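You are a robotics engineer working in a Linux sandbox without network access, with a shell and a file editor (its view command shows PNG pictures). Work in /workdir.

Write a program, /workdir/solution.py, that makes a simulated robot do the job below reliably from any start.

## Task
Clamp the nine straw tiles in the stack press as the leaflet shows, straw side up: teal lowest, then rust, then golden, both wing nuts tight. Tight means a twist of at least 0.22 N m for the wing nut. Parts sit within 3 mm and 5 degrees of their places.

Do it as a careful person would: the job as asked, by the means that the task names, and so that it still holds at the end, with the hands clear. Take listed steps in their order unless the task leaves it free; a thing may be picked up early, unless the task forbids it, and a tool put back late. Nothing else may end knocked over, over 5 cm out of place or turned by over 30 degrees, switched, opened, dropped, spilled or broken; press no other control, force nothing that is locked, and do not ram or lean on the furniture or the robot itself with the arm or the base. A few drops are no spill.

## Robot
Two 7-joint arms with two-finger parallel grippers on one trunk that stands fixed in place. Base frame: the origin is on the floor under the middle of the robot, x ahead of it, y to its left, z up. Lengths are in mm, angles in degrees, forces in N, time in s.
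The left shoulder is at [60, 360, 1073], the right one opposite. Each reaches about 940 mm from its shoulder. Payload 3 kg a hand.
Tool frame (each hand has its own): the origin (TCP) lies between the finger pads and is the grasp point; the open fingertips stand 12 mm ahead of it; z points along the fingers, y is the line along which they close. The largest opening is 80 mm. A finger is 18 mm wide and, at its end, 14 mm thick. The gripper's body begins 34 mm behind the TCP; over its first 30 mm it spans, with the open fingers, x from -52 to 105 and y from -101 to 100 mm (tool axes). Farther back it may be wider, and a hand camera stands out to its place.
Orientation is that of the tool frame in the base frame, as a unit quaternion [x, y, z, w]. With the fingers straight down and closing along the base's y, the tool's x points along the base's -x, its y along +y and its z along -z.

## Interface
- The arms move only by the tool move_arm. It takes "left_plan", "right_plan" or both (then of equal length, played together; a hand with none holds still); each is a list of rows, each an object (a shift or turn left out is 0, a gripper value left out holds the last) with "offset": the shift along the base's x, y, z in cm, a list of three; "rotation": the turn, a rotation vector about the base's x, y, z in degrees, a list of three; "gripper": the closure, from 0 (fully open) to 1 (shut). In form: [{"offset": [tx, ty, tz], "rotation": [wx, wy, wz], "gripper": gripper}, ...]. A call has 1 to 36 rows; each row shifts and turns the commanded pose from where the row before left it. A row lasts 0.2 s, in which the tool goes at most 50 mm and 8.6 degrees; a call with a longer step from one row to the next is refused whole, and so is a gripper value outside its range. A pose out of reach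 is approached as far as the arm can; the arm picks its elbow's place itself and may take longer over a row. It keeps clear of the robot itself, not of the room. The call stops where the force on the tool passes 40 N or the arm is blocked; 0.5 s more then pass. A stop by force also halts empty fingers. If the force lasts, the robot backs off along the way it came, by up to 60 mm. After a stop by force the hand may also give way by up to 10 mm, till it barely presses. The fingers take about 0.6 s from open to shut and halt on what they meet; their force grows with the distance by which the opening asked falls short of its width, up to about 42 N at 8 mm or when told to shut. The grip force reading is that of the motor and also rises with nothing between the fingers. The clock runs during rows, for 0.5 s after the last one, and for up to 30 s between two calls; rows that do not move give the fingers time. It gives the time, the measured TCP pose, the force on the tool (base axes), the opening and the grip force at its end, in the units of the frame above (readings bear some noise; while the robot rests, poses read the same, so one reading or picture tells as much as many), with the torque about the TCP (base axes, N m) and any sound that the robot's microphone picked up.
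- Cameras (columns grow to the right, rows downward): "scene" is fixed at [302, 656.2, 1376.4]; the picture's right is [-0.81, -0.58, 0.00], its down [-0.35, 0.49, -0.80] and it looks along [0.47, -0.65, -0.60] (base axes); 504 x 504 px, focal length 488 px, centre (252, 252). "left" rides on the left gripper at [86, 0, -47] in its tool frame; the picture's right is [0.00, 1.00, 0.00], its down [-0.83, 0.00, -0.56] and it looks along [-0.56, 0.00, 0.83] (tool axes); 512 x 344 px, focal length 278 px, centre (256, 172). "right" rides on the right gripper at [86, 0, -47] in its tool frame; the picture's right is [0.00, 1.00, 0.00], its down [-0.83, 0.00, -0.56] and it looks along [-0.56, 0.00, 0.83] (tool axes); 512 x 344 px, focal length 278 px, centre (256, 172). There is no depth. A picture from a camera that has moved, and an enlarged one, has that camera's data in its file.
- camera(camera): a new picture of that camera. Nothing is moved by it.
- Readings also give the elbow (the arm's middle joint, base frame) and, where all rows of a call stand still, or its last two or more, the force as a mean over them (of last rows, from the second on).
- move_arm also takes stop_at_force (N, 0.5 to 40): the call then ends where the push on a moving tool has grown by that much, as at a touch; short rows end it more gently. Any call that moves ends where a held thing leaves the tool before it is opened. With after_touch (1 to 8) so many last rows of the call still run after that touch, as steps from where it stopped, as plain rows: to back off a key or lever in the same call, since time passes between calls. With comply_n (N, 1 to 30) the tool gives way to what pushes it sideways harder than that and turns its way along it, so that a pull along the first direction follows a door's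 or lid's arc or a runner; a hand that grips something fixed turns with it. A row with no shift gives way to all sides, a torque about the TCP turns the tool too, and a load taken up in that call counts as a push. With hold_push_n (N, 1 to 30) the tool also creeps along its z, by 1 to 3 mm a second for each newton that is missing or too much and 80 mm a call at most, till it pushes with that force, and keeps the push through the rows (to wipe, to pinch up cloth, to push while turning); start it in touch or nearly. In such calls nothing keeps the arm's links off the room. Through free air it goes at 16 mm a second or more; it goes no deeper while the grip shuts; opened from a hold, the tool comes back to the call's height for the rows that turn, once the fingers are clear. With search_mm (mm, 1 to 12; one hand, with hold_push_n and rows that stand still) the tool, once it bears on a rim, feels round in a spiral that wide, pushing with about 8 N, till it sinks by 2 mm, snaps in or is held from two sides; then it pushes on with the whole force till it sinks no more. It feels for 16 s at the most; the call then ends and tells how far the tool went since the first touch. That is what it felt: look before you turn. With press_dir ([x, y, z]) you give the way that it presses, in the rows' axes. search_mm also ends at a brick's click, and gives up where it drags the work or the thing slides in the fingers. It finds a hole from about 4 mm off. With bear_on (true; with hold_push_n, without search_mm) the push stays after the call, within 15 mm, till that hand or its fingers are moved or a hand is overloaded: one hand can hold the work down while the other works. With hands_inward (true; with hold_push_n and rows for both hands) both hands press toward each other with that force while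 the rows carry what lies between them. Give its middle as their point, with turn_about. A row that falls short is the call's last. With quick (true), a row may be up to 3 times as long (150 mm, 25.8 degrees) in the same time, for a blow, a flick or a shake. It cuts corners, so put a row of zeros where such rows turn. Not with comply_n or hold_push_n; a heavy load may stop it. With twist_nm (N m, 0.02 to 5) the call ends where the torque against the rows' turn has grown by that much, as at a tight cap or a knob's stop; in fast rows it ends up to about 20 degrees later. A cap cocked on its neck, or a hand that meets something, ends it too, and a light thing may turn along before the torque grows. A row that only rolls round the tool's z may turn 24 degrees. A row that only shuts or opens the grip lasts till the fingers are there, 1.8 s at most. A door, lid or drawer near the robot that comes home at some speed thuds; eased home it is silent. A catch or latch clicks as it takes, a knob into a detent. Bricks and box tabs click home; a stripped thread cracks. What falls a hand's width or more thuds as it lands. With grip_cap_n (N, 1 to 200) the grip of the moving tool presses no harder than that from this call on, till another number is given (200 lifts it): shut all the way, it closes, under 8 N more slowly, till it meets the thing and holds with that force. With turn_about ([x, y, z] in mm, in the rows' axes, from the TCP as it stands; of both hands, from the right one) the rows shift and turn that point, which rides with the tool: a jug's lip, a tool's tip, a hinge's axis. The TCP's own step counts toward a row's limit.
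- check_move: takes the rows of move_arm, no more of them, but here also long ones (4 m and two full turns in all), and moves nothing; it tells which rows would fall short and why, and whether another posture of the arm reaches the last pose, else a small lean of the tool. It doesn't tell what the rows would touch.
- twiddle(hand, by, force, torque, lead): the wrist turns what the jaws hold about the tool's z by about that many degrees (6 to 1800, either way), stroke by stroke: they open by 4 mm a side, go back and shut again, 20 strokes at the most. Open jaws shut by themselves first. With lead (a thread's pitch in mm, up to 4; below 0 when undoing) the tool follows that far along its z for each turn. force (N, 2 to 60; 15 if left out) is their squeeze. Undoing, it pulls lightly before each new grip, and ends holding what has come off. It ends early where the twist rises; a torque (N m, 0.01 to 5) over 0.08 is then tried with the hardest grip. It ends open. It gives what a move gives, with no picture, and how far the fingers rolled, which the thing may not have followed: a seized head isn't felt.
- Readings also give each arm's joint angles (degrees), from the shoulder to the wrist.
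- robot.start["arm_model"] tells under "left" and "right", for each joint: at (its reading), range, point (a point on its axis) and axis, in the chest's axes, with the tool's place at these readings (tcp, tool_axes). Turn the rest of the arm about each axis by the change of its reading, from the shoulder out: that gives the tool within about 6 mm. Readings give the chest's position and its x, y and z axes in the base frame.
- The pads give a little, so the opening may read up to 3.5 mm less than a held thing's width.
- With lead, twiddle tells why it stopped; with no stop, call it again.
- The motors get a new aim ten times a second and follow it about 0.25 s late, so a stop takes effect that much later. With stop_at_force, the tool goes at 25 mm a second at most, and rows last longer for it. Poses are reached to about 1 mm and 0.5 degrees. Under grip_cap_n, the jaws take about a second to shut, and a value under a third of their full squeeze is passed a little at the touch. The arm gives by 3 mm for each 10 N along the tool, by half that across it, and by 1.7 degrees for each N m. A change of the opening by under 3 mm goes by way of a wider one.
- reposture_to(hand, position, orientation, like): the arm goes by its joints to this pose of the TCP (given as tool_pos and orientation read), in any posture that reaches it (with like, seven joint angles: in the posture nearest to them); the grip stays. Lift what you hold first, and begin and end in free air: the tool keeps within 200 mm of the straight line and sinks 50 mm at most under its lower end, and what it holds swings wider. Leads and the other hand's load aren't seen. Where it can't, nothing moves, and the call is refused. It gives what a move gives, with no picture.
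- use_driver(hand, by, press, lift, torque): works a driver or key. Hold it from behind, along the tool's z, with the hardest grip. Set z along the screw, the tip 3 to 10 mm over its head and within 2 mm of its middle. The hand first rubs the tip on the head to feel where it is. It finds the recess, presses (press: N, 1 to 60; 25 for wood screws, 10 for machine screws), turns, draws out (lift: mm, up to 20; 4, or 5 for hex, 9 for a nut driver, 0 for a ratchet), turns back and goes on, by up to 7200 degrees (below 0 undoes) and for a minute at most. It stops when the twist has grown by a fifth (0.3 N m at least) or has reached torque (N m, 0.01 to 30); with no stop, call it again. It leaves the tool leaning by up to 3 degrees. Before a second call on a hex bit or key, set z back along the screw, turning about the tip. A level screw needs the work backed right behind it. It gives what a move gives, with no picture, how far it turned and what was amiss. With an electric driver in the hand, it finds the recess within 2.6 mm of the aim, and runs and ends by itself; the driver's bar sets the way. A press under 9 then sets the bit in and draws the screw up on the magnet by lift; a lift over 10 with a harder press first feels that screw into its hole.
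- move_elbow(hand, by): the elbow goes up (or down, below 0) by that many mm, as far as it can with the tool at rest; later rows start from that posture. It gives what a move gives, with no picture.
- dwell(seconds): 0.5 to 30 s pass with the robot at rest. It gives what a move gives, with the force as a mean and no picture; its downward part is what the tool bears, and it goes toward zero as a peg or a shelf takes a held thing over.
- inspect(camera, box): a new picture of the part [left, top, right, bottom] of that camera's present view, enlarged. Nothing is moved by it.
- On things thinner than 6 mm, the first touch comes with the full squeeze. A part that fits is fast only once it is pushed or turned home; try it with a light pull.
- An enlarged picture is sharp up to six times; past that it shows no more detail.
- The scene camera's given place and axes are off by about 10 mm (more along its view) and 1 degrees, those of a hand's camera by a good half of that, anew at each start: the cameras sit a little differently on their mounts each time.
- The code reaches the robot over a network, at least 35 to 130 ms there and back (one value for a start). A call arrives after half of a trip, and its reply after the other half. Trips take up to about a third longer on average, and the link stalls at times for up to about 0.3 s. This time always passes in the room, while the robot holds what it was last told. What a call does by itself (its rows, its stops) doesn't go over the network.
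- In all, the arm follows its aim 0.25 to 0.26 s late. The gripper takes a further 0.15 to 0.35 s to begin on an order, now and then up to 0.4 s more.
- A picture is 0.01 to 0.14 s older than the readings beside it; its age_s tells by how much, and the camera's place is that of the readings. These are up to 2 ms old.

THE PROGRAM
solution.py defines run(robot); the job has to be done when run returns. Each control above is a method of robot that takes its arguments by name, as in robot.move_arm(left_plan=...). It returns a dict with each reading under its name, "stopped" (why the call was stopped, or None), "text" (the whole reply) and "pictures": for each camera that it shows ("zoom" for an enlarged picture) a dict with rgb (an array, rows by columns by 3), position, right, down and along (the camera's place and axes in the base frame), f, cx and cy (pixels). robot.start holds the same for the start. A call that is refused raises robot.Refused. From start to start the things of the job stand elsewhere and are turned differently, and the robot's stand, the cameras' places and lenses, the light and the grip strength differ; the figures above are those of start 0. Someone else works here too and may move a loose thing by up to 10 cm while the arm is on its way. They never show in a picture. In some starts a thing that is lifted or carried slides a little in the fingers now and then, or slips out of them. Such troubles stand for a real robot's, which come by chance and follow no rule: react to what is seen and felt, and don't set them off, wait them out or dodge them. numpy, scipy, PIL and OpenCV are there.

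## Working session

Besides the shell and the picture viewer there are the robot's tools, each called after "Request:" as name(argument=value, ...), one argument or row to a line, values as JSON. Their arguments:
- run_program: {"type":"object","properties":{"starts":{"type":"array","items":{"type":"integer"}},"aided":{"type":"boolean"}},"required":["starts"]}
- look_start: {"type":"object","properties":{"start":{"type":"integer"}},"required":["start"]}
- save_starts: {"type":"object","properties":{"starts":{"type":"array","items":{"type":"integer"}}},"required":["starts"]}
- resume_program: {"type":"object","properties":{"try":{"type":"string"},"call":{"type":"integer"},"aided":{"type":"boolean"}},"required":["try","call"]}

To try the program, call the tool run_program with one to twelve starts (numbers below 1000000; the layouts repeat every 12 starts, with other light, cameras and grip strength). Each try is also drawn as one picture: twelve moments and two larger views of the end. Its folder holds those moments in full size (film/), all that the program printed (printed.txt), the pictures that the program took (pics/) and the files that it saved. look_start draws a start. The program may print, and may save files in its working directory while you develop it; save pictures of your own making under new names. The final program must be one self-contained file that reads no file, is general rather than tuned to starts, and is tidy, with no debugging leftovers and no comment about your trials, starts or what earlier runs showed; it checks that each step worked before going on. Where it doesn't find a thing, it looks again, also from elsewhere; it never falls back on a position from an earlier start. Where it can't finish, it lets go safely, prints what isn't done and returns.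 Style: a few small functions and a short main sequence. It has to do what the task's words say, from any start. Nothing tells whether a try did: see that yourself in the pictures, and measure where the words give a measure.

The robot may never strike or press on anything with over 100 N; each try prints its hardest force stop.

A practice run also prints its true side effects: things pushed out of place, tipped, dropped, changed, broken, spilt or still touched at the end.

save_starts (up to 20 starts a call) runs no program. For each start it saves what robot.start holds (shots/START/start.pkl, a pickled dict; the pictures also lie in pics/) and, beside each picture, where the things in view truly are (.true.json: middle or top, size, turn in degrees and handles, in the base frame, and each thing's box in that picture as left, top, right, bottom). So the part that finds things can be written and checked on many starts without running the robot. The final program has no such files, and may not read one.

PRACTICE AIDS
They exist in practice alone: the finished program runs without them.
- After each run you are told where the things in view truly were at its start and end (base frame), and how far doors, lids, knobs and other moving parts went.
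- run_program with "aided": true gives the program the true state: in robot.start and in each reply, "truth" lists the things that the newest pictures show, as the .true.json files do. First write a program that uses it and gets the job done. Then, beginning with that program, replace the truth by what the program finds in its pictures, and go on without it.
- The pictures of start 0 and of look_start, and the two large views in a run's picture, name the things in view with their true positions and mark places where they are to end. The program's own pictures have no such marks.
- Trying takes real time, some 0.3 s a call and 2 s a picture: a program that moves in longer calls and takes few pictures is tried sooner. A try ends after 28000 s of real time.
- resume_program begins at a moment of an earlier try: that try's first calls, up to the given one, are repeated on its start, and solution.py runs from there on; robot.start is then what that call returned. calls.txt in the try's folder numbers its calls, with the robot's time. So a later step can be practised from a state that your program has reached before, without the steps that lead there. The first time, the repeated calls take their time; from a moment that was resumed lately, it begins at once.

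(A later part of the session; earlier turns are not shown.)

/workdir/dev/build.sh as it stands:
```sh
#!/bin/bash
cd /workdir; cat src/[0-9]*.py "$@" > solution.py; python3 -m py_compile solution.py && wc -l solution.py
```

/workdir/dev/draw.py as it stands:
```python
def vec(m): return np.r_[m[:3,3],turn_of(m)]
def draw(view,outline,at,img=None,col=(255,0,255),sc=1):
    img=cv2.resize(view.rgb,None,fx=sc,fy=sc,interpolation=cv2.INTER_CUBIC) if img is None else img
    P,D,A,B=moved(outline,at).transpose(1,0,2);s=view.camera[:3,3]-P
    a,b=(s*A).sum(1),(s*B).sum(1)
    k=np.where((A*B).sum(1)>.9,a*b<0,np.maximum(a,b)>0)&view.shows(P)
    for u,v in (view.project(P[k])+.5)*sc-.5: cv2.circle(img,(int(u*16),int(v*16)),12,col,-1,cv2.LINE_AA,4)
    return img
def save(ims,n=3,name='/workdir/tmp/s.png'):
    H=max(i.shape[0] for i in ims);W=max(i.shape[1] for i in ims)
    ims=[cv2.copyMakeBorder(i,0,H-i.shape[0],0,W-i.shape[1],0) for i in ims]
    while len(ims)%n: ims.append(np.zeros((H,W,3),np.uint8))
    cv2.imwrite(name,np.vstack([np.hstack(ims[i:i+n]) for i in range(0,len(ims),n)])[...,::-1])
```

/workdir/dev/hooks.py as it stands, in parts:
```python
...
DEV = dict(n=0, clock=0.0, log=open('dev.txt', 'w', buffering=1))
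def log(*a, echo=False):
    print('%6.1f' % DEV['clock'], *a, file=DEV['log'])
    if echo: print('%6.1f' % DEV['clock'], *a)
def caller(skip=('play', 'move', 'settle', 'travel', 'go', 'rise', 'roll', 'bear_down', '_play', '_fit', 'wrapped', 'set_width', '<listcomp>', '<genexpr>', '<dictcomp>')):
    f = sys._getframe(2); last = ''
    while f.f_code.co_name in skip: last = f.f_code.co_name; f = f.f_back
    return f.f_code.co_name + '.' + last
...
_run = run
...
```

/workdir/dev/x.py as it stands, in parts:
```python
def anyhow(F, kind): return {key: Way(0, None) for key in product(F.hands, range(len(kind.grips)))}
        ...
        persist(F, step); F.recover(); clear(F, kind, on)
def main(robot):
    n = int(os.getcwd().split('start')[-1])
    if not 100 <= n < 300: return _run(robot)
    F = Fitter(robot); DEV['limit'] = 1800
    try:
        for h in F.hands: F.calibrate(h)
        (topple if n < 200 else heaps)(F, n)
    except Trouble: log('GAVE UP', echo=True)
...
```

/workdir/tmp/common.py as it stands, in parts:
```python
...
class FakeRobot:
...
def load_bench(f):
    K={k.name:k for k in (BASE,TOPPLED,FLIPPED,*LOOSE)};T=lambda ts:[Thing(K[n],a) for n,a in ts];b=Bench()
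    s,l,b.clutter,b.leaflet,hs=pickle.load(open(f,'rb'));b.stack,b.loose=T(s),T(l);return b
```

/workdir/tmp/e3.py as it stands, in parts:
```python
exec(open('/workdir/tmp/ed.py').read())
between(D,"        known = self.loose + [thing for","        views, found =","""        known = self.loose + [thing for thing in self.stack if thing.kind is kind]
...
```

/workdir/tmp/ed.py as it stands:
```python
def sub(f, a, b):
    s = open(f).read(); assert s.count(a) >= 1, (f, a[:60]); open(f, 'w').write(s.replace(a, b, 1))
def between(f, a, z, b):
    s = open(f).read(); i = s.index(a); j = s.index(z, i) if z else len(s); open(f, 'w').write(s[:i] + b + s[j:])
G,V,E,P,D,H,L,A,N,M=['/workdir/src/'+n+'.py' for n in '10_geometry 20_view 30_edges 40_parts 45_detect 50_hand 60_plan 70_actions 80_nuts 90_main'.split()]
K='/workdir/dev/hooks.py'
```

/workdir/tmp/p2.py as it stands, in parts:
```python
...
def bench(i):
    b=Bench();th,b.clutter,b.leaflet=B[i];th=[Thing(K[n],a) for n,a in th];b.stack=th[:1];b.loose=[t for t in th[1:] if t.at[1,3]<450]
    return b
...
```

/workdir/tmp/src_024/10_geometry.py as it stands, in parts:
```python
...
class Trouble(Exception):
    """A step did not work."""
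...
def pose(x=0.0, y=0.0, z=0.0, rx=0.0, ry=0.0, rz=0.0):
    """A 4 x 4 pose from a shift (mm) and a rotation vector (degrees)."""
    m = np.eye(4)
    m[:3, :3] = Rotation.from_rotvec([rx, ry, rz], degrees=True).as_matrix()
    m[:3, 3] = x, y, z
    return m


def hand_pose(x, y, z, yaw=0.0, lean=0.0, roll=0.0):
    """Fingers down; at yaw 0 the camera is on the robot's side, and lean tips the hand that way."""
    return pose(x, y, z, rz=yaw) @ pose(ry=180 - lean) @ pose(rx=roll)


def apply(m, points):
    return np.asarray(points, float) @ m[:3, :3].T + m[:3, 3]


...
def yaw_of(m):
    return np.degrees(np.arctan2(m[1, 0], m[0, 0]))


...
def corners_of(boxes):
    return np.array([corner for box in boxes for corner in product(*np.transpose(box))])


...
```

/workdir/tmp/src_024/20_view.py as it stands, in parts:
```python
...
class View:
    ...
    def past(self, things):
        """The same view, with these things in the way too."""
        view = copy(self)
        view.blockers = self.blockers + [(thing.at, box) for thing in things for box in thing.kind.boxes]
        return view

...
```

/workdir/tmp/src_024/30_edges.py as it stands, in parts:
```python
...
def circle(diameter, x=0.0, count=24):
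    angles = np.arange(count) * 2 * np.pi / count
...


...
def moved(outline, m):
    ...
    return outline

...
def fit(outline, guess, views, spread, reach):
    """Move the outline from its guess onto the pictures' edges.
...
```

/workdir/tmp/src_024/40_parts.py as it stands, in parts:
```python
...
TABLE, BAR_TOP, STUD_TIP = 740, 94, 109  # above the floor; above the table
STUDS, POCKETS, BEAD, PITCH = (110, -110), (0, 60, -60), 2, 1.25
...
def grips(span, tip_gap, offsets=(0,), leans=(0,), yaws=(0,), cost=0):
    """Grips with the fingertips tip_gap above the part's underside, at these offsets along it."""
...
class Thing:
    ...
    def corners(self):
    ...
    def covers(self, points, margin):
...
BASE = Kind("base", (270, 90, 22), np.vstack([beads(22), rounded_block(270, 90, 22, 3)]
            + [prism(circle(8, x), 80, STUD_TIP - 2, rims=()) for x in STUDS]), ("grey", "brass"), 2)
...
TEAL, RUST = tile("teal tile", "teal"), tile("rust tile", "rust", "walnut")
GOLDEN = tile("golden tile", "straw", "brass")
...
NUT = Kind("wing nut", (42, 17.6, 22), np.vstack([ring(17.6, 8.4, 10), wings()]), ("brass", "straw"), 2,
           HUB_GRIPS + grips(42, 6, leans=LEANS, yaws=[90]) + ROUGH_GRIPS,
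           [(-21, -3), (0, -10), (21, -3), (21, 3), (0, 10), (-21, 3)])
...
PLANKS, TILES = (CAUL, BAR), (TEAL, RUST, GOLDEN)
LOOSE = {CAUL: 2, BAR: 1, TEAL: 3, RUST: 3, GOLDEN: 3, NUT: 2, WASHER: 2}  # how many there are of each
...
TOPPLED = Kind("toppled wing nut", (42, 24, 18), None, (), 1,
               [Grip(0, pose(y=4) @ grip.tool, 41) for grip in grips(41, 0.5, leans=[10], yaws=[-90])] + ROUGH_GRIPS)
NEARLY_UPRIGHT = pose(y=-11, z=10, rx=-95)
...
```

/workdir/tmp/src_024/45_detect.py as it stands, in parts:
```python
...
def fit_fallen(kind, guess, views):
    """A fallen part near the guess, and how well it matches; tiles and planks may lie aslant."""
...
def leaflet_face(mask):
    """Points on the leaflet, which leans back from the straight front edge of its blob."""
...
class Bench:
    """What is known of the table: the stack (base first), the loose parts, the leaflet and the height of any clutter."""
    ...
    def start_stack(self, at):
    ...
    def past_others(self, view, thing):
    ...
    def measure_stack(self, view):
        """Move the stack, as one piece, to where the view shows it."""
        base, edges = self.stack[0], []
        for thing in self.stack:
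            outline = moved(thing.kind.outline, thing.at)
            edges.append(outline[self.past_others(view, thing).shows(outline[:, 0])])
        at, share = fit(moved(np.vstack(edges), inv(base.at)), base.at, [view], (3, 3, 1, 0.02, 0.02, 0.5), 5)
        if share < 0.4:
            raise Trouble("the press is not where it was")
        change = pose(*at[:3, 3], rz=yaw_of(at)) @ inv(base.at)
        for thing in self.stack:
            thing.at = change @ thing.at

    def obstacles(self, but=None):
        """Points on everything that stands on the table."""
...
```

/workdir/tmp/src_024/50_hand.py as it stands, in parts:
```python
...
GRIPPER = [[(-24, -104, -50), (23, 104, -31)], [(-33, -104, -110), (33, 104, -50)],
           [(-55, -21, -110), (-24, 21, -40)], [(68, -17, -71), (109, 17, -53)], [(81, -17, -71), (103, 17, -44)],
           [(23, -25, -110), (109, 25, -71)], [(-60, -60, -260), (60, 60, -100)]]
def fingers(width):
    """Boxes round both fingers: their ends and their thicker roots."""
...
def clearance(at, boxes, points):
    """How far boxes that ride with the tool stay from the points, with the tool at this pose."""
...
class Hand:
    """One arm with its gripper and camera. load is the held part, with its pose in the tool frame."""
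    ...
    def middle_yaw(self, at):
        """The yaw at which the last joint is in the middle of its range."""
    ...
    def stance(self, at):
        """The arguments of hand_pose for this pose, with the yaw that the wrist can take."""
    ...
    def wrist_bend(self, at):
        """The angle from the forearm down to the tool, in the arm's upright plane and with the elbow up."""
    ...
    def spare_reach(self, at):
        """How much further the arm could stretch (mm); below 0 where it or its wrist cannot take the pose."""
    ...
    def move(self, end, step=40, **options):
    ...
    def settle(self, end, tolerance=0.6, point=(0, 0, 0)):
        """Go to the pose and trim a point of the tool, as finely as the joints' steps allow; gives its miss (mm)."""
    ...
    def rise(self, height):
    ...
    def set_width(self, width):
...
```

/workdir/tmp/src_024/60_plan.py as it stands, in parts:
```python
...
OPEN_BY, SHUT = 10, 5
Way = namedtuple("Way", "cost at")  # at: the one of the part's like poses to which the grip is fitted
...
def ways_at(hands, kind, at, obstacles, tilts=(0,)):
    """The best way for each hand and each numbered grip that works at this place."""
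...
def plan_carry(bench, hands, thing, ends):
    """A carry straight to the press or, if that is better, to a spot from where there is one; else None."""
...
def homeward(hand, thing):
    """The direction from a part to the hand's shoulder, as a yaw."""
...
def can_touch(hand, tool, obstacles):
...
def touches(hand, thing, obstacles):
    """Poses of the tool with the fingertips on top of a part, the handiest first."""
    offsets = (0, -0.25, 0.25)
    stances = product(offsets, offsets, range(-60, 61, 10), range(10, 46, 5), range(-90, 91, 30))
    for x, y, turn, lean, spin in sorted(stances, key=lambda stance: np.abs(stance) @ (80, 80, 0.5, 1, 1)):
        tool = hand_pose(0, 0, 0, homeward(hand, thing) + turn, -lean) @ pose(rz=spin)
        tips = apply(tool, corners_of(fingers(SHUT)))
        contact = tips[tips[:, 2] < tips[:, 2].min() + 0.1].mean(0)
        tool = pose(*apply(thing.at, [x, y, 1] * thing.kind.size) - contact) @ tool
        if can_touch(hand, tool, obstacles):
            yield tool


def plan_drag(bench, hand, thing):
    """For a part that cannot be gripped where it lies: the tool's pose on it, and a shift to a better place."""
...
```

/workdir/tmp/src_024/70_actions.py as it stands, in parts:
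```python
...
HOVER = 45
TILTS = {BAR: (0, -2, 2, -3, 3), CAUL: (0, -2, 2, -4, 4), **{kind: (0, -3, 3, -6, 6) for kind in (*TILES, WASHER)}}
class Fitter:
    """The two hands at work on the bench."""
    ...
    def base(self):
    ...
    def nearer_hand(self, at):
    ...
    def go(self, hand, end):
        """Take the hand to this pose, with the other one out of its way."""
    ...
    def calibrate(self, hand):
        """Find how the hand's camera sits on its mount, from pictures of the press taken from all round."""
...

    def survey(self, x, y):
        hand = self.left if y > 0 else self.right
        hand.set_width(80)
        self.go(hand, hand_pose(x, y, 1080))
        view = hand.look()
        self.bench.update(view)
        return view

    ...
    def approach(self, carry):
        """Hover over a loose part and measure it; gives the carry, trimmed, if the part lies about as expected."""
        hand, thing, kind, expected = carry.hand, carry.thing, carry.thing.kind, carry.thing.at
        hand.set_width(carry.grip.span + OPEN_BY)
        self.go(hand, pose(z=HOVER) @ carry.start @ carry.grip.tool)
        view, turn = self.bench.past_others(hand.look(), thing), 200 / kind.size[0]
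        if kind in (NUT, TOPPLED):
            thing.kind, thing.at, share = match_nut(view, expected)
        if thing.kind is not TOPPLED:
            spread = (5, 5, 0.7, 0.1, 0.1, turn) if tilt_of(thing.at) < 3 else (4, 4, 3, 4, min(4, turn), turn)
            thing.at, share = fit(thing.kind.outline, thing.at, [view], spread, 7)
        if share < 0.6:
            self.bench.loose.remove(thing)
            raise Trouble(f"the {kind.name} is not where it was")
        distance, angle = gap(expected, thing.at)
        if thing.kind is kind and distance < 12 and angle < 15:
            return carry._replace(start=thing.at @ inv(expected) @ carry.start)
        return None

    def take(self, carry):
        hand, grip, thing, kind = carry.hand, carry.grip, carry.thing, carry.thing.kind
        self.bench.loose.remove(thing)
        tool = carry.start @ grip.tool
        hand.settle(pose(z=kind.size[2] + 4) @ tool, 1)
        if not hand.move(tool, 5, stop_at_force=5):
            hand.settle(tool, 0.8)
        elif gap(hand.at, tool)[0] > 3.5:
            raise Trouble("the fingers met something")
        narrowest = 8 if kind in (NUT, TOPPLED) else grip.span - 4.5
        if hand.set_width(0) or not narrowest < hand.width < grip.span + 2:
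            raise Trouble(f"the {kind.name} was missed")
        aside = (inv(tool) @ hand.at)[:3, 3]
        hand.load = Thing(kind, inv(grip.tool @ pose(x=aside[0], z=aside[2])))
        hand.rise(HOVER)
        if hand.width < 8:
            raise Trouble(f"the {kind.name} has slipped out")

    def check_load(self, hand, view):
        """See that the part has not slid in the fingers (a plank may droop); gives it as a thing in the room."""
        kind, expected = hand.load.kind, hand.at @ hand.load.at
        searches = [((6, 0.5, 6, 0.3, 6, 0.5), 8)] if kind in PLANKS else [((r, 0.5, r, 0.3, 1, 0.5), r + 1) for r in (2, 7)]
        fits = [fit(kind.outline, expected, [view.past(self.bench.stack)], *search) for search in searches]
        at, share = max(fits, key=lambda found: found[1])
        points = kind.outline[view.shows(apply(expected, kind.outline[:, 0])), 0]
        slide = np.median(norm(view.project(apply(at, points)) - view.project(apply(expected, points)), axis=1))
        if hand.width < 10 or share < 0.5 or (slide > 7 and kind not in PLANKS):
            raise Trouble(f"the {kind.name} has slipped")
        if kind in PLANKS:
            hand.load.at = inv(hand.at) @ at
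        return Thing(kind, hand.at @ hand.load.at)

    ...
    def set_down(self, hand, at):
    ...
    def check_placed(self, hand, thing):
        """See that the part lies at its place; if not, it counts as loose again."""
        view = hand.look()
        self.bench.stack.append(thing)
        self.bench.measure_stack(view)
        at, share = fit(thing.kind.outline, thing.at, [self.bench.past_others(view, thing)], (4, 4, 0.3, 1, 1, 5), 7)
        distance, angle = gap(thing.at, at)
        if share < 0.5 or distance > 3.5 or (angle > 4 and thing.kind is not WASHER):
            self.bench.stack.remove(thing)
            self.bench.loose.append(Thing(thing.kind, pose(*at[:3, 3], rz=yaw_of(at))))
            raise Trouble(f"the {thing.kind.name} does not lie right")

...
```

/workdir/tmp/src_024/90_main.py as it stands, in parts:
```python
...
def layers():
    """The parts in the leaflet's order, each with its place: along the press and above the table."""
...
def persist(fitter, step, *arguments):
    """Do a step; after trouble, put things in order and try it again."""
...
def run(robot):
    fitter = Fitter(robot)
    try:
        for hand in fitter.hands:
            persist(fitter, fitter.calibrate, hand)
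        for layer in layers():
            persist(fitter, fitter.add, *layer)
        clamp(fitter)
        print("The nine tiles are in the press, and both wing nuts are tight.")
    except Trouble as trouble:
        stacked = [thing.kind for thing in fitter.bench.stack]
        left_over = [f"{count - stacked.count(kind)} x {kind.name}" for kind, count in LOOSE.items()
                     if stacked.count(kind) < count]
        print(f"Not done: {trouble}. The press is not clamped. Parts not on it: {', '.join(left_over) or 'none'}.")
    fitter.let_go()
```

```bash
cd /workdir; cat > tmp/e1.py <<'EOF'
exec(open('/workdir/tmp/ed.py').read())
s=open(E).read().rstrip('\n')+'''


def refit(outline, guess, view, spread, reach):
    """The better of a narrow and a wide fit, since a like edge nearby can draw the wide one away."""
    return max(fit(outline, guess, [view], np.minimum(spread, 2), 3), fit(outline, guess, [view], spread, reach),
               key=lambda found: found[1])
'''
open(E,'w').write(s)
sub(D,"at, share = fit(moved(np.vstack(edges), inv(base.at)), base.at, [view], (3, 3, 1, 0.02, 0.02, 0.5), 5)","at, share = refit(moved(np.vstack(edges), inv(base.at)), base.at, view, (3, 3, 1, 0.02, 0.02, 0.5), 5)")
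between(A,"        searches = [((6, 0.5","        points = kind.outline[",'''        spread = (7, 0.5, 7, 0.3, 6 if kind in PLANKS else 1, 0.5)
        at, share = refit(kind.outline, expected, view.past(self.bench.stack), spread, 8)
''')
sub(A,"at, share = fit(thing.kind.outline, thing.at, [self.bench.past_others(view, thing)], (4, 4, 0.3, 1, 1, 5), 7)","at, share = refit(thing.kind.outline, thing.at, self.bench.past_others(view, thing), (4, 4, 0.3, 1, 1, 5), 7)")
sub(A,'''            thing.at, share = fit(thing.kind.outline, thing.at, [view], spread, 7)
''','''            thing.at, share = refit(thing.kind.outline, thing.at, view, spread, 7)
        if kind in TILES and share < 0.8:
            raised, better = fit_fallen(kind, expected, [view])
            if better > share + 0.2:
                thing.at, share = raised.at, better
''')
sub(A,"if not hand.move(tool, 5, stop_at_force=5):","if not hand.move(tool, 2, stop_at_force=5):")
sub(P,"grips(41, 0.5, leans=[10], yaws=[-90])","grips(41, 1, leans=[10], yaws=[-90])")
sub(K,"'_fit', 'wrapped',","'_fit', 'refit', 'wrapped',")
EOF
python3 tmp/e1.py; cat > tmp/b6.py <<'EOF'
exec(open('/workdir/tmp/common.py').read())
h={s:Hand(FakeRobot(0),s) for s in('left','right')}
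for x,y,yaw in [(776,-7,-92),(794,-28,-73),(776,-37,-101),(800,-40,-70),(800,-40,-110),(800,20,-110),(800,20,-70),(810,0,-90),(750,40,-110),(820,0,-75)]:
    out=[]
    for sx in STUDS:
        tip=pose(x,y,TABLE,rz=yaw%180)@pose(sx,0,STUD_TIP); hand=min(h.values(),key=lambda k:norm(tip[:3,3]-k.shoulder))
        m=hand.middle_yaw(tip)
        out.append((hand.side[0],round(min(hand.spare_reach(hand_pose(*tip[:2,3],z,m+d)) for z in(855,865,910) for d in range(-120,135,15)))))
    print(x,y,yaw,out)
EOF
python3 tmp/b6.py
```

```text
776 -7 -92 [('l', 36), ('r', 48)]
794 -28 -73 [('l', 44), ('r', 2)]
776 -37 -101 [('l', 9), ('r', 73)]
800 -40 -70 [('l', 38), ('r', -7)]
800 -40 -110 [('l', -32), ('r', 65)]
800 20 -110 [('l', -12), ('r', 46)]
800 20 -70 [('l', 59), ('r', -25)]
810 0 -90 [('l', 10), ('r', 10)]
750 40 -110 [('l', 41), ('r', 84)]
820 0 -75 [('l', 26), ('r', -28)]
```

```bash
cd /workdir
cat > tmp/rl0.py <<'EOF'
exec(open('/workdir/tmp/common.py').read())
src={0:'024_start24',1:'024_start37',2:'023_start26',3:'023_start27',4:'024_start28',5:'024_start41',6:'024_start30',7:'023_start31',8:'024_start32',9:'024_start33',10:'024_start34',11:'024_start35'}
for i,d in src.items():
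    b=load_bench(f'runs/{d}/state_22_0.pkl'); lf=leaflet_face(b.leaflet); lo=lf[lf[:,2]<TABLE+6]
    print(i,b.stack[0].at[:2,3].round(),len(b.loose),'leaflet',lo[lo[:,1].argmin(),:2].round(),lo[lo[:,1].argmax(),:2].round(),[t.at[:2,3].round().tolist() for t in b.loose if t.kind is NUT],int((b.clutter>0).sum()))
EOF
python3 tmp/rl0.py
```

```text
0 [777.  -7.] 16 leaflet [1023. -225.] [901. 176.] [[698.0, -53.0], [627.0, 3.0]] 23226
1 [773.  -3.] 16 leaflet [ 882. -313.] [882. 115.] [[655.0, -150.0], [629.0, -15.0]] 33268
2 [771. -12.] 16 leaflet [ 913. -199.] [921. 229.] [[607.0, -88.0], [632.0, -10.0]] 27297
3 [778. -39.] 16 leaflet [1020. -200.] [917. 216.] [[666.0, -23.0], [622.0, -46.0]] 21882
4 [794. -29.] 16 leaflet [ 919. -310.] [1000.  107.] [[624.0, -71.0], [679.0, -40.0]] 21026
5 [780. -15.] 16 leaflet [ 890. -174.] [1000.  236.] [[676.0, -16.0], [617.0, -13.0]] 23158
6 [772. -25.] 16 leaflet [ 916. -311.] [916. 117.] [[621.0, -80.0], [620.0, -2.0]] 28362
7 [755. -16.] 16 leaflet [ 873. -262.] [975. 150.] [[599.0, -100.0], [640.0, -39.0]] 25350
8 [775. -37.] 16 leaflet [ 885. -159.] [900. 269.] [[599.0, -67.0], [620.0, 24.0]] 28441
9 [776. -16.] 16 leaflet [ 940. -168.] [992. 253.] [[650.0, -99.0], [650.0, -26.0]] 20348
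10 [769.  15.] 16 leaflet [ 965. -251.] [987. 177.] [[606.0, -117.0], [653.0, -50.0]] 18840
11 [768.   5.] 16 leaflet [883. -81.] [935. 344.] [[619.0, 2.0], [591.0, -78.0]] 27762
```

```bash
cd /workdir; cat > tmp/rl.py <<'EOF'
exec(open('/workdir/tmp/common.py').read())
src={0:'024_start24',1:'024_start37',2:'023_start26',3:'023_start27',4:'024_start28',5:'024_start41',6:'024_start30',7:'023_start31',8:'024_start32',9:'024_start33',10:'024_start34',11:'024_start35'}
B=[load_bench(f'/workdir/runs/{d}/state_22_0.pkl') for d in src.values()]
def sample(seed):
    rng=np.random.default_rng(seed)
    while True:
        b=Bench(); b.leaflet=B[rng.integers(12)].leaflet; b.start_stack(pose(rng.uniform(754,798),rng.uniform(-42,20),TABLE,rz=rng.uniform(-107,-73)))
        lf=leaflet_face(b.leaflet)
        if b.stack[0].covers(lf,25).any(): continue
        ok=True
        for kind,n in LOOSE.items():
            pool=[t for x in B for t in x.loose if t.kind is kind]
            for _ in range(n):
                for k in range(200):
                    t=pool[rng.integers(len(pool))]; t=Thing(kind,pose(*(t.at[:2,3]+rng.uniform(-15,15,2)),TABLE,rz=yaw_of(t.at)+rng.uniform(-8,8)))
                    if t.corners()[:,0].min()>552 and not t.covers(b.obstacles(),18).any(): b.loose.append(t); break
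                else: ok=False
        if ok: return b
def job(b,hands):
    notes=[]; base=b.stack[0].at
    def fetch(kind,ends):
        if not ends: raise Trouble('no ends')
        for _ in range(6):
            things=[t for t in b.loose if t.kind is kind]
            carry=min(filter(None,(plan_carry(b,hands,t,ends) for t in things)),key=lambda c:c.cost,default=None)
            if carry is None:
                t=things[0]; hand=min(hands,key=lambda h:norm(t.at[:3,3]-h.shoulder)); tool,shift=plan_drag(b,hand,t); notes.append('drag '+kind.name[:4]); t.at=pose(*shift)@t.at
            elif carry.final:
                if carry.cost>55: notes.append('%s cost %d'%(kind.name[:4],carry.cost))
                b.loose.remove(carry.thing); return
            else: notes.append('relay '+kind.name[:4]); carry.thing.at=carry.end
        raise Trouble('loop')
    try:
        for kind,x,z in layers():
            fetch(kind,ways_at(hands,kind,base@pose(x,0,z),b.obstacles(),TILTS[kind])); b.stack.append(Thing(kind,base@pose(x,0,z)))
        for x in STUDS:
            kind,z=NUT,0; tip=pose(*apply(base,[x,0,STUD_TIP])); hand=min(hands,key=lambda h:norm(tip[:3,3]-h.shoulder)); tip=tip@pose(rz=hand.middle_yaw(tip)+110)
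            sp=hand.spare_reach(hand_pose(*tip[:2,3],910,hand.middle_yaw(tip)))
            if sp<0: notes.append('STUD %d'%sp)
            room=min(clearance(hand_pose(*tip[:2,3],857,hand.middle_yaw(tip)+d),GRIPPER+fingers(56),leaflet_face(b.leaflet)) for d in range(-125,135,10))
            if room<12: notes.append('LEAFLET %d'%room)
            fetch(NUT,{(hand,n):Way(0,tip) for n in range(2)})
    except Trouble as e: notes.append(f'FAIL {kind.name} x{x} z{z}: {e}')
    return notes
if __name__=='__main__':
    hands=[Hand(FakeRobot(0),s) for s in('left','right')]
    for seed in eval(sys.argv[1]):
        b=sample(seed); t=time.time(); print(seed,b.stack[0].at[:2,3].round(),round(yaw_of(b.stack[0].at)),', '.join(job(b,hands)),round(time.time()-t),flush=True)
EOF
export OMP_NUM_THREADS=1 OPENBLAS_NUM_THREADS=1; (timeout 560 python3 tmp/rl.py "range(0,200,2)" > tmp/o0.txt & timeout 560 python3 tmp/rl.py "range(1,200,2)" > tmp/o1.txt; wait; sort -n tmp/o0.txt tmp/o1.txt | cut -c1-170)
```

```text
0 [766. -39.] 74 relay teal, relay wing 103
1 [768. -16.] 101 relay teal, drag pres 82
2 [767.   8.] 76  58
3 [764.   8.] 93 relay teal, relay wing 98
4 [776.  19.] 76 relay teal, drag pres, relay wing 88
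5 [756.   5.] 87 relay wing, relay wing 121
6 [769. -19.] 86 drag teal, relay teal, drag pres 73
7 [793.   6.] 81  59
8 [785.  -9.] 92 relay wing 100
9 [767.  -5.] 99 relay teal 64
10 [763.   9.] 78 relay teal 58
11 [761.  16.] 75 FAIL teal tile x-60 z22: the teal tile lies where it cannot be gripped 35
12 [796. -30.] 79 FAIL teal tile x-60 z22: the teal tile lies where it cannot be gripped 22
13 [792.   8.] 82 relay teal 50
```

```bash
cd /workdir; cat > tmp/rl2.py <<'EOF'
__name__='x'; exec(open('/workdir/tmp/rl.py').read())
def plot(b):
    im=np.full((500,1000,3),255,np.uint8); P=lambda p:(int(500-p[1]),int(1040-p[0]))
    col={TEAL:(160,140,0),RUST:(0,60,200),GOLDEN:(0,200,220)}
    for p in leaflet_face(b.leaflet)[::5]: cv2.circle(im,P(p),1,(180,180,180))
    for t in b.stack[:1]+b.loose: cv2.fillConvexPoly(im,np.array([P(c) for c in t.corners()]),col.get(t.kind,(90,90,90)))
    return im
if len(sys.argv)>1:
  ims=[]
  for s in eval(sys.argv[1]):
    b=sample(s); ims.append(plot(b)); print(s,[(t.at[:2,3].round().tolist(),round(yaw_of(t.at))) for t in b.loose if t.kind is TEAL])
  cv2.imwrite('/workdir/tmp/s.jpg',cv2.resize(np.hstack(ims),None,fx=.7,fy=.7))
EOF
python3 tmp/rl2.py "[11,12]"
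```

```text
11 [([750.0, -307.0], 10), ([940.0, -391.0], 84), ([625.0, -205.0], 0)]
12 [([590.0, -145.0], 4), ([939.0, -341.0], 37), ([774.0, -319.0], 7)]
```

View /workdir/tmp/s.jpg

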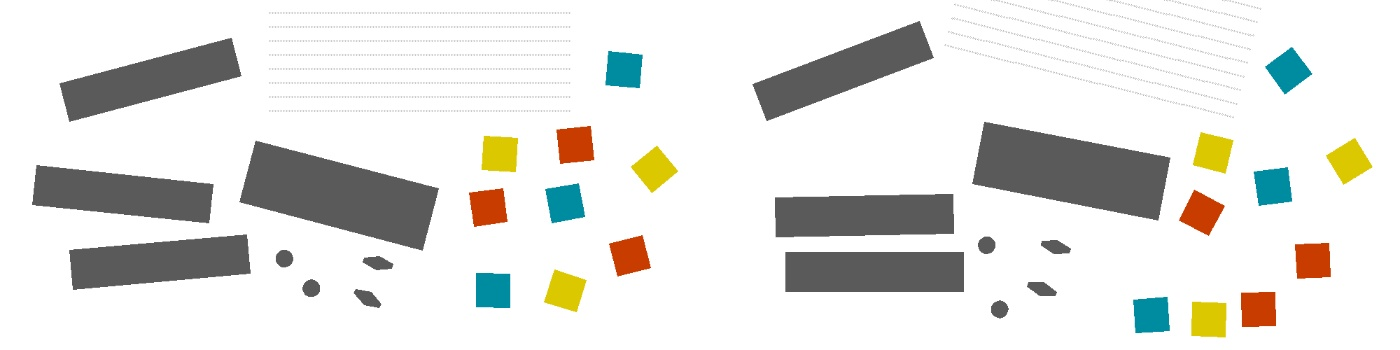

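```bash
cd /workdir; cat > tmp/rl3.py <<'EOF'
__name__='x'; exec(open('/workdir/tmp/rl.py').read())
hand=Hand(FakeRobot(0),'right')
for s in (11,12,6):
    b=sample(s); t=max((t for t in b.loose if t.kind is TEAL),key=lambda t:t.at[0,3]); b.loose=[x for x in b.loose if x.kind is not TEAL or x is t]; ob=b.obstacles(t)
    T=list(islice(touches(hand,t,ob),20)); print(s,'touches',len(T),[hand.stance(x).round().tolist() for x in T[:2]],'ways',len(ways_at([hand],TEAL,t.at,ob)))
    for dx in (0,-20,-40,-60,-80,-100,-120):
        print(dx,[('x' if Thing(TEAL,pose(dx,dy)@t.at).covers(ob,3).any() else '')+str(len(ways_at([hand],TEAL,pose(dx,dy)@t.at,ob))) for dy in(20,0,-20,-40,-60)])
    # wider search
    R=[]
    for x,y,turn,lean,spin in product((0,-.3,.3),(0,-.3,.3),range(-60,61,15),range(10,71,10),range(-180,180,30)):
        tool=hand_pose(0,0,0,homeward(hand,t)+turn,-lean)@pose(rz=spin); tips=apply(tool,corners_of(fingers(SHUT))); c=tips[tips[:,2]<tips[:,2].min()+.1].mean(0)
        tool=pose(*apply(t.at,[x,y,1]*t.kind.size)-c)@tool
        if can_touch(hand,tool,ob): R.append((x,y,turn,lean,spin,round(hand.wrist_bend(tool))))
    print(len(R),R[:8])
EOF
python3 tmp/rl3.py
```

```text
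11 touches 0 [] ways 0
0 ['0', '0', '0', '6', '5']
-20 ['0', '0', '0', '25', '25']
-40 ['12', '12', '12', '46', '46']
-60 ['x42', '52', '52', '66', '66']
-80 ['x22', '69', '78', '82', '82']
-100 ['x90', 'x77', 'x42', 'x91', 'x79']
-120 ['x91', 'x81', 'x45', 'x51', 'x28']
0 []
12 touches 0 [] ways 0
0 ['0', '0', '0', '0', '0']
-20 ['2', '2', '2', '1', '1']
-40 ['14', '14', '13', '12', '22']
-60 ['25', '26', '25', '27', '46']
-80 ['35', '35', '36', '35', '35']
-100 ['45', '45', '47', 'x54', 'x31']
-120 ['62', '59', 'x90', 'x73', 'x11']
0 []
6 touches 20 [[932.0, -351.0, 765.0, 180.0, -35.0, -0.0], [931.0, -351.0, 765.0, 180.0, -40.0, -0.0]] ways 0
0 ['0', '0', '0', '0', '0']
-20 ['6', '10', '10', '10', '10']
-40 ['x14', 'x36', '36', '36', '36']
-60 ['x30', 'x60', 'x60', '60', '60']
-80 ['x32', 'x22', 'x37', '74', '82']
-100 ['x21', 'x27', 'x28', '81', '91']
-120 ['x24', 'x57', 'x57', '79', '80']
12 [(0, 0.3, -15, 40, 0, 23), (0, 0.3, 0, 40, 0, 20), (0, 0.3, 15, 40, 0, 22), (-0.3, 0, -15, 40, 0, 23), (-0.3, 0, 0, 40, 0, 21), (-0.3, 0.3, -30, 40, 0, 26), (-0.3, 0.3, -15, 30, 0, 37), (-0.3, 0.3, -15, 40, 0, 20)]
```

```bash
cd /workdir; cat > tmp/rl3.py <<'EOF'
__name__='x'; exec(open('/workdir/tmp/rl.py').read())
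hand=Hand(FakeRobot(0),'right')
for s in (11,12):
    b=sample(s); t=max((t for t in b.loose if t.kind is TEAL),key=lambda t:t.at[0,3]); b.loose=[x for x in b.loose if x.kind is not TEAL or x is t]; ob=b.obstacles(t); ob=ob[norm(ob[:,:2]-t.at[:2,3],axis=1)<300]
    R=[]
    for x,y,turn,lean,spin in product((0,-.38,.38),(0,-.38,.38),range(-60,61,15),range(15,61,5),range(-180,180,15)):
        tool=hand_pose(0,0,0,homeward(hand,t)+turn,-lean)@pose(rz=spin); tips=apply(tool,corners_of(fingers(SHUT))); c=tips[tips[:,2]<tips[:,2].min()+.1].mean(0)
        p=apply(t.at,[x,y,1]*t.kind.size)
        if norm(p-hand.shoulder)>norm(t.at[:3,3]-hand.shoulder)+2: continue
        tool=pose(*p-c)@tool
        sp=hand.spare_reach(tool); tb=apply(tool,corners_of(GRIPPER))[:,2].min()-TABLE
        if sp>=0 and tb>2:
            cl=clearance(tool,GRIPPER+fingers(SHUT),ob)
            if cl>0: R.append((round(min(sp+3,tb-2,cl),1),x,y,turn,lean,spin,round(sp),round(tb),round(cl)))
    print(len(R)); [print(*r) for r in sorted(R)[::-1][:8]]
EOF
python3 tmp/rl3.py
```

```text
87
17.1 -0.38 0.38 30 40 15 18 19 23
16.2 0 0.38 30 40 15 18 19 16
14.8 -0.38 0.38 30 35 15 12 24 17
12.1 0.38 0.38 30 45 15 22 14 14
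12.1 0 0.38 30 45 15 23 14 22
12.1 -0.38 0.38 30 45 15 23 14 22
11.1 0 0.38 15 45 0 24 14 11
10.4 0 0.38 30 35 15 11 24 10
92
15.5 -0.38 0.38 30 40 15 26 19 15
12.1 -0.38 0.38 30 45 15 31 14 21
12.1 -0.38 0 30 45 15 21 14 17
12.1 -0.38 -0.38 30 45 15 10 14 14
11.9 -0.38 0.38 15 45 0 32 14 12
10.9 -0.38 0 30 40 15 16 19 11
9.9 -0.38 0.38 30 35 15 20 24 10
9.4 -0.38 0.38 15 30 135 6 11 18
```

```bash
cd /workdir; cat > tmp/e1.py <<'EOF'
exec(open('/workdir/tmp/ed.py').read())
sub(L,'''    offsets = (0, -0.25, 0.25)
    stances = product(offsets, offsets, range(-60, 61, 10), range(10, 46, 5), range(-90, 91, 30))
''','''    offsets = (0, -0.32, 0.32)
    stances = product(offsets, offsets, range(-60, 61, 15), range(10, 46, 5), range(-165, 181, 15))
''')
EOF
python3 tmp/e1.py; export OMP_NUM_THREADS=1 OPENBLAS_NUM_THREADS=1; (nohup python3 tmp/rl.py "[12]+list(range(14,90,2))" > tmp/o0.txt 2>&1 & nohup python3 tmp/rl.py "[11]+list(range(15,90,2))" > tmp/o1.txt 2>&1 &) ; cat > tmp/b7.py <<'EOF'
__name__='x'; exec(open('/workdir/tmp/rl.py').read())
h={s:Hand(FakeRobot(0),s) for s in('left','right')}
for x,y,yaw in [(794,-28,-73),(776,-37,-101),(800,-40,-110),(800,20,-70),(820,0,-75)]:
    b=Bench(); b.start_stack(pose(x,y,TABLE,rz=yaw)); base=b.stack[0].at
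    for sx in STUDS:
        stud=base@pose(sx,0,45); hand=min(h.values(),key=lambda k:norm(stud[:3,3]-k.shoulder)); out=[]
        for lean in (35,40,45,50):
            tool=hand_pose(*stud[:3,3],homeward(hand,Thing(BASE,stud)),-lean)
            out.append((lean,round(hand.spare_reach(tool)),round(hand.wrist_bend(tool)),round(clearance(tool,GRIPPER,b.obstacles())),round(clearance(tool,fingers(30),b.obstacles()))))
        print(x,y,yaw,hand.side,round(hand.stance(tool)[3]),out)
EOF
python3 tmp/b7.py
```

```text
794 -28 -73 left -202 [(35, 123, 7, 0, 8), (40, 127, 0, 0, 8), (45, 129, -7, 2, 8), (50, -1, -14, 5, 8)]
794 -28 -73 right 196 [(35, 83, 14, 0, 8), (40, 87, 6, 0, 8), (45, 89, -1, 2, 8), (50, 89, -8, 5, 8)]
776 -37 -101 left -201 [(35, 90, 12, 0, 8), (40, 94, 5, 0, 8), (45, 96, -2, 2, 8), (50, 96, -9, 5, 8)]
776 -37 -101 right 197 [(35, 151, 3, 0, 8), (40, 155, -4, 0, 8), (45, -1, -12, 2, 8), (50, -1, -18, 5, 8)]
800 -40 -110 left -201 [(35, 51, 20, 0, 8), (40, 55, 12, 0, 8), (45, 58, 5, 2, 8), (50, 58, -2, 5, 8)]
800 -40 -110 right 197 [(35, 144, 4, 0, 8), (40, 148, -3, 0, 8), (45, -1, -11, 2, 8), (50, -1, -17, 5, 8)]
800 20 -70 left -199 [(35, 138, 5, 0, 8), (40, 142, -3, 0, 8), (45, 144, -10, 2, 8), (50, -1, -17, 5, 8)]
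800 20 -70 right 200 [(35, 57, 18, 0, 8), (40, 62, 11, 0, 8), (45, 64, 4, 2, 8), (50, 64, -3, 5, 8)]
820 0 -75 left -199 [(35, 106, 10, 0, 8), (40, 111, 2, 0, 8), (45, 113, -5, 2, 8), (50, -1, -12, 5, 8)]
820 0 -75 right 198 [(35, 54, 19, 0, 8), (40, 59, 11, 0, 8), (45, 62, 4, 2, 8), (50, 62, -3, 5, 8)]
```

```bash
cd /workdir; cat > tmp/e1.py <<'EOF'
exec(open('/workdir/tmp/ed.py').read())
sub(A,'''    def survey(self, x, y):''','''    def bring_near(self, x):
        """Where a stud stands too far off for an upright hand to turn its nut, pull the bare base nearer by it."""
        for _ in range(3):
            stud = self.base @ pose(x, 0, STUD_TIP - 20)
            hand = self.nearer_hand(stud)
            outward = hand.middle_yaw(stud) + 45 * hand.sign
            spare = hand.spare_reach(hand_pose(*stud[:2, 3], stud[2, 3] + 80, outward))
            if spare > 0:
                return
            tool = hand_pose(*stud[:3, 3], outward, 20)
            hand.set_width(30)
            self.go(hand, pose(z=HOVER) @ tool)
            hand.settle(tool, 1)
            hand.set_width(0)
            hand.move(pose(*apply(pose(rz=outward), [spare - 12, 0, 0])) @ hand.at, 2)
            hand.set_width(30)
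            hand.rise(HOVER)
            self.calibrate(hand)
        raise Trouble("the press stands out of reach")

    def survey(self, x, y):''')
sub(M,'''        for layer in layers():
''','''        for x in STUDS:
            persist(fitter, fitter.bring_near, x)
        for layer in layers():
''')
X='/workdir/dev/x.py'
between(X,"def main(robot):",None,'''def near(F, n):
    real = Hand.spare_reach
    Hand.spare_reach = lambda h, at: real(h, at) - 25 * (sys._getframe(1).f_code.co_name == 'bring_near')
    for x in STUDS: persist(F, F.bring_near, x); log('BASE', vec(F.base), echo=True)
    Hand.spare_reach = real
def ontop(F, n):
    rng = np.random.default_rng(n)
    for kind, under in ((TEAL, RUST), (TEAL, GOLDEN)):
        def step():
            c = F.fetch(kind, {key: w for key, w in anyhow(F, kind).items() if abs(F.hands[0].stance(kind.grips[key[1]].tool)[4]) < 1}); h = c.hand
            t = min((t for t in F.bench.loose if t.kind is under), key=lambda t: norm(t.at[:2, 3] - [680, -280]))
            F.set_down(h, pose(*t.at[:2, 3] + rng.uniform(-18, 18, 2), TABLE + 10, rz=yaw_of(h.at @ h.load.at))); F.bench.loose.pop(); log('laid on', t.at[:2, 3])
            F.survey(590, -280); log('SEEN', [(t.kind.name, vec(t.at)[:3]) for t in F.bench.loose if t.kind in TILES])
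        persist(F, step)
        if n % 2: break
    for layer in list(layers())[:7]: persist(F, F.add, *layer)
    log('ONTOP DONE', echo=True)
def main(robot):
    n = int(os.getcwd().split('start')[-1])
    if not 100 <= n < 500: return _run(robot)
    F = Fitter(robot); DEV['limit'] = 1800
    try:
        for h in F.hands: F.calibrate(h)
        if n >= 300: near(F, n)
        [0, topple, heaps, ontop, lambda F, n: 0][n // 100](F, n)
    except Trouble: log('GAVE UP', echo=True)
DEV['main'] = main
''')
EOF
python3 tmp/e1.py; dev/build.sh dev/hooks.py dev/x.py; python3 -c "print([n%12 for n in (304,308,317,400,404)])"; cat tmp/o0.txt tmp/o1.txt
```

```text
1538 solution.py
[4, 8, 5, 4, 8]
```

Request:
run_program(
  starts=[304,308,317],
)

```text
start 304: the program ran to its end; ended at 703 s after 313 calls; force stops 0; side effects: none; picture: runs/025_start304/film.png
truly, at the start (base frame, mm): iron press base middle [794.0, -28.0, 795.0], turned -73.0 degrees; teal straw tile middle [738.0, -324.0, 745.0], turned -86.0 degrees; teal straw tile middle [614.0, -174.0, 745.0], turned -111.0 degrees; teal straw tile middle [832.0, -387.0, 745.0], turned -99.0 degrees; beaded caul middle [639.0, 323.0, 747.0], turned -83.0 degrees; rust straw tile middle [589.0, -288.0, 745.0], turned -83.0 degrees; rust straw tile middle [757.0, -224.0, 745.0], turned -75.0 degrees; rust straw tile middle [817.0, -314.0, 745.0], turned -67.0 degrees; beaded caul middle [783.0, 298.0, 747.0], turned -116.0 degrees; golden straw tile middle [869.0, -217.0, 745.0], turned -107.0 degrees; golden straw tile middle [681.0, -256.0, 745.0], turned -98.0 degrees; golden straw tile middle [762.0, -413.0, 745.0], turned -92.0 degrees; dark pressure bar middle [939.0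, 297.0, 749.0], turned -76.0 degrees; thick washer middle [659.0, 89.0, 744.0], turned -80.0 degrees; thick washer middle [619.0, 0.0, 744.0], turned -124.0 degrees; wing nut middle [679.0, -40.0, 751.0], turned -81.0 degrees
truly, at the end (base frame, mm): iron press base middle [782.0, -35.0, 795.0], turned -80.0 degrees; beaded caul middle [783.0, -35.0, 779.0], turned -80.0 degrees; rust straw tile middle [774.0, 24.0, 789.0], turned -80.0 degrees; rust straw tile middle [794.0, -95.0, 789.0], turned -80.0 degrees; rust straw tile middle [783.0, -36.0, 789.0], turned -170.0 degrees; beaded caul middle [783.0, 298.0, 747.0], turned -116.0 degrees; golden straw tile middle [869.0, -217.0, 745.0], turned -107.0 degrees; golden straw tile middle [681.0, -256.0, 745.0], turned -98.0 degrees; dark pressure bar middle [939.0, 297.0, 749.0], turned -76.0 degrees; thick washer middle [659.0, 89.0, 744.0], turned -80.0 degrees; thick washer middle [619.0, 0.0, 744.0], turned -124.0 degrees; wing nut middle [679.0, -40.0, 751.0], turned -81.0 degrees; wing nut middle [624.0, -70.0, 751.0], turned -54.0 degrees; stack press leaflet middle [1062.0, -122.0, 873.0], turned -101.0 degrees; crank wheel middle [670.0, 560.0, 760.0], turned -90.0 degrees
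  99.3 BASE [794.9 -27.7 740.    0.    0.  106.5]
 169.1 BASE [782.5 -34.2 740.    0.    0.   99.5]
 218.1 TROUBLE the teal tile is not where it was
 703.3 ONTOP DONE

start 308: the program ran to its end; ended at 774 s after 342 calls; force stops 0; side effects: none; picture: runs/025_start308/film.png
truly, at the start (base frame, mm): iron press base middle [776.0, -37.0, 795.0], turned -101.0 degrees; teal straw tile middle [738.0, -313.0, 745.0], turned -90.0 degrees; teal straw tile middle [610.0, -206.0, 745.0], turned -92.0 degrees; teal straw tile middle [927.0, -352.0, 745.0], turned -47.0 degrees; beaded caul middle [615.0, 319.0, 747.0], turned -82.0 degrees; rust straw tile middle [587.0, -401.0, 745.0], turned -93.0 degrees; rust straw tile middle [752.0, -220.0, 745.0], turned -93.0 degrees; rust straw tile middle [909.0, -232.0, 745.0], turned -68.0 degrees; beaded caul middle [722.0, 335.0, 747.0], turned -95.0 degrees; golden straw tile middle [831.0, -228.0, 745.0], turned -76.0 degrees; golden straw tile middle [621.0, -326.0, 745.0], turned -76.0 degrees; golden straw tile middle [795.0, -427.0, 745.0], turned -56.0 degrees; dark pressure bar middle [843.0, 263.0, 749.0], turned -90.0 degrees; thick washer middle [690.0, 144.0, 744.0], turned -64.0 degrees; thick washer middle [650.0, -63.0, 744.0], turned -106.0 degrees; wing nut middle [620.0, 24.0, 751.0], turned -106.0 degrees
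truly, at the end (base frame, mm): iron press base middle [766.0, -32.0, 795.0], turned -96.0 degrees; beaded caul middle [765.0, -31.0, 779.0], turned -96.0 degrees; rust straw tile middle [764.0, -31.0, 789.0], turned -96.0 degrees; rust straw tile middle [771.0, 28.0, 789.0], turned -96.0 degrees; rust straw tile middle [758.0, -90.0, 789.0], turned 174.0 degrees; beaded caul middle [722.0, 335.0, 747.0], turned -95.0 degrees; golden straw tile middle [831.0, -228.0, 745.0], turned -76.0 degrees; golden straw tile middle [622.0, -326.0, 745.0], turned -76.0 degrees; dark pressure bar middle [843.0, 263.0, 749.0], turned -90.0 degrees; thick washer middle [690.0, 144.0, 744.0], turned -64.0 degrees; thick washer middle [650.0, -63.0, 744.0], turned -106.0 degrees; wing nut middle [620.0, 24.0, 751.0], turned -106.0 degrees; wing nut middle [599.0, -68.0, 751.0], turned -73.0 degrees; stack press leaflet middle [996.0, 51.0, 873.0], turned -92.0 degrees
 177.2 BASE [766.3 -32.1 740.    0.    0.   84.5]
 177.2 BASE [766.3 -32.1 740.    0.    0.   84.5]
 774.2 ONTOP DONE

start 317: the program ran to its end; ended at 1492 s after 563 calls; force stops 0; side effects: stack teal2 is still touched; picture: runs/025_start317/film.png
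truly, at the start (base frame, mm): iron press base middle [781.0, -14.0, 795.0], turned -98.0 degrees; teal straw tile middle [767.0, -322.0, 745.0], turned -85.0 degrees; teal straw tile middle [597.0, -134.0, 745.0], turned -89.0 degrees; teal straw tile middle [941.0, -378.0, 745.0], turned -100.0 degrees; beaded caul middle [658.0, 316.0, 747.0], turned -82.0 degrees; rust straw tile middle [679.0, -401.0, 745.0], turned -66.0 degrees; rust straw tile middle [734.0, -214.0, 745.0], turned -92.0 degrees; rust straw tile middle [841.0, -352.0, 745.0], turned -98.0 degrees; beaded caul middle [755.0, 270.0, 747.0], turned -93.0 degrees; golden straw tile middle [809.0, -202.0, 745.0], turned -100.0 degrees; golden straw tile middle [646.0, -310.0, 745.0], turned -107.0 degrees; golden straw tile middle [759.0, -437.0, 745.0], turned -86.0 degrees; dark pressure bar middle [839.0, 290.0, 749.0], turned -91.0 degrees; thick washer middle [643.0, 126.0, 744.0], turned -57.0 degrees; thick washer middle [627.0, 68.0, 744.0], turned -118.0 degrees; wing nut middle [676.0, -14.0, 751.0], turned -97.0 degrees
truly, at the end (base frame, mm): iron press base middle [774.0, -12.0, 795.0], turned -94.0 degrees; teal straw tile middle [767.0, -322.0, 745.0], turned -85.0 degrees; teal straw tile middle [677.0, -158.0, 812.0], turned -94.0 degrees; teal straw tile middle [941.0, -378.0, 745.0], turned -100.0 degrees; beaded caul middle [658.0, 316.0, 747.0], turned -82.0 degrees; rust straw tile middle [679.0, -401.0, 745.0], turned -66.0 degrees; rust straw tile middle [734.0, -214.0, 745.0], turned -92.0 degrees; rust straw tile middle [841.0, -352.0, 745.0], turned -98.0 degrees; beaded caul middle [755.0, 270.0, 747.0], turned -93.0 degrees; golden straw tile middle [809.0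, -202.0, 745.0], turned -100.0 degrees; golden straw tile middle [646.0, -310.0, 745.0], turned -107.0 degrees; golden straw tile middle [759.0, -437.0, 745.0], turned -86.0 degrees; dark pressure bar middle [839.0, 290.0, 749.0], turned -91.0 degrees; thick washer middle [643.0, 126.0, 744.0], turned -57.0 degrees; thick washer middle [627.0, 68.0, 744.0], turned -118.0 degrees; wing nut middle [676.0, -14.0, 751.0], turned -97.0 degrees
 167.6 BASE [773.5 -12.4 740.    0.    0.   85.8]
 167.6 BASE [773.5 -12.4 740.    0.    0.   85.8]
 196.4 TROUBLE the left hand did not get where it should (None)
 312.4 TROUBLE the left hand did not get where it should (None)
 431.2 TROUBLE the left hand did not get where it should (None)
 546.7 TROUBLE the left hand did not get where it should (None)
 671.0 TROUBLE the left hand did not get where it should (None)
 790.3 TROUBLE the left hand did not get where it should (None)
1492.0 GAVE UP
```

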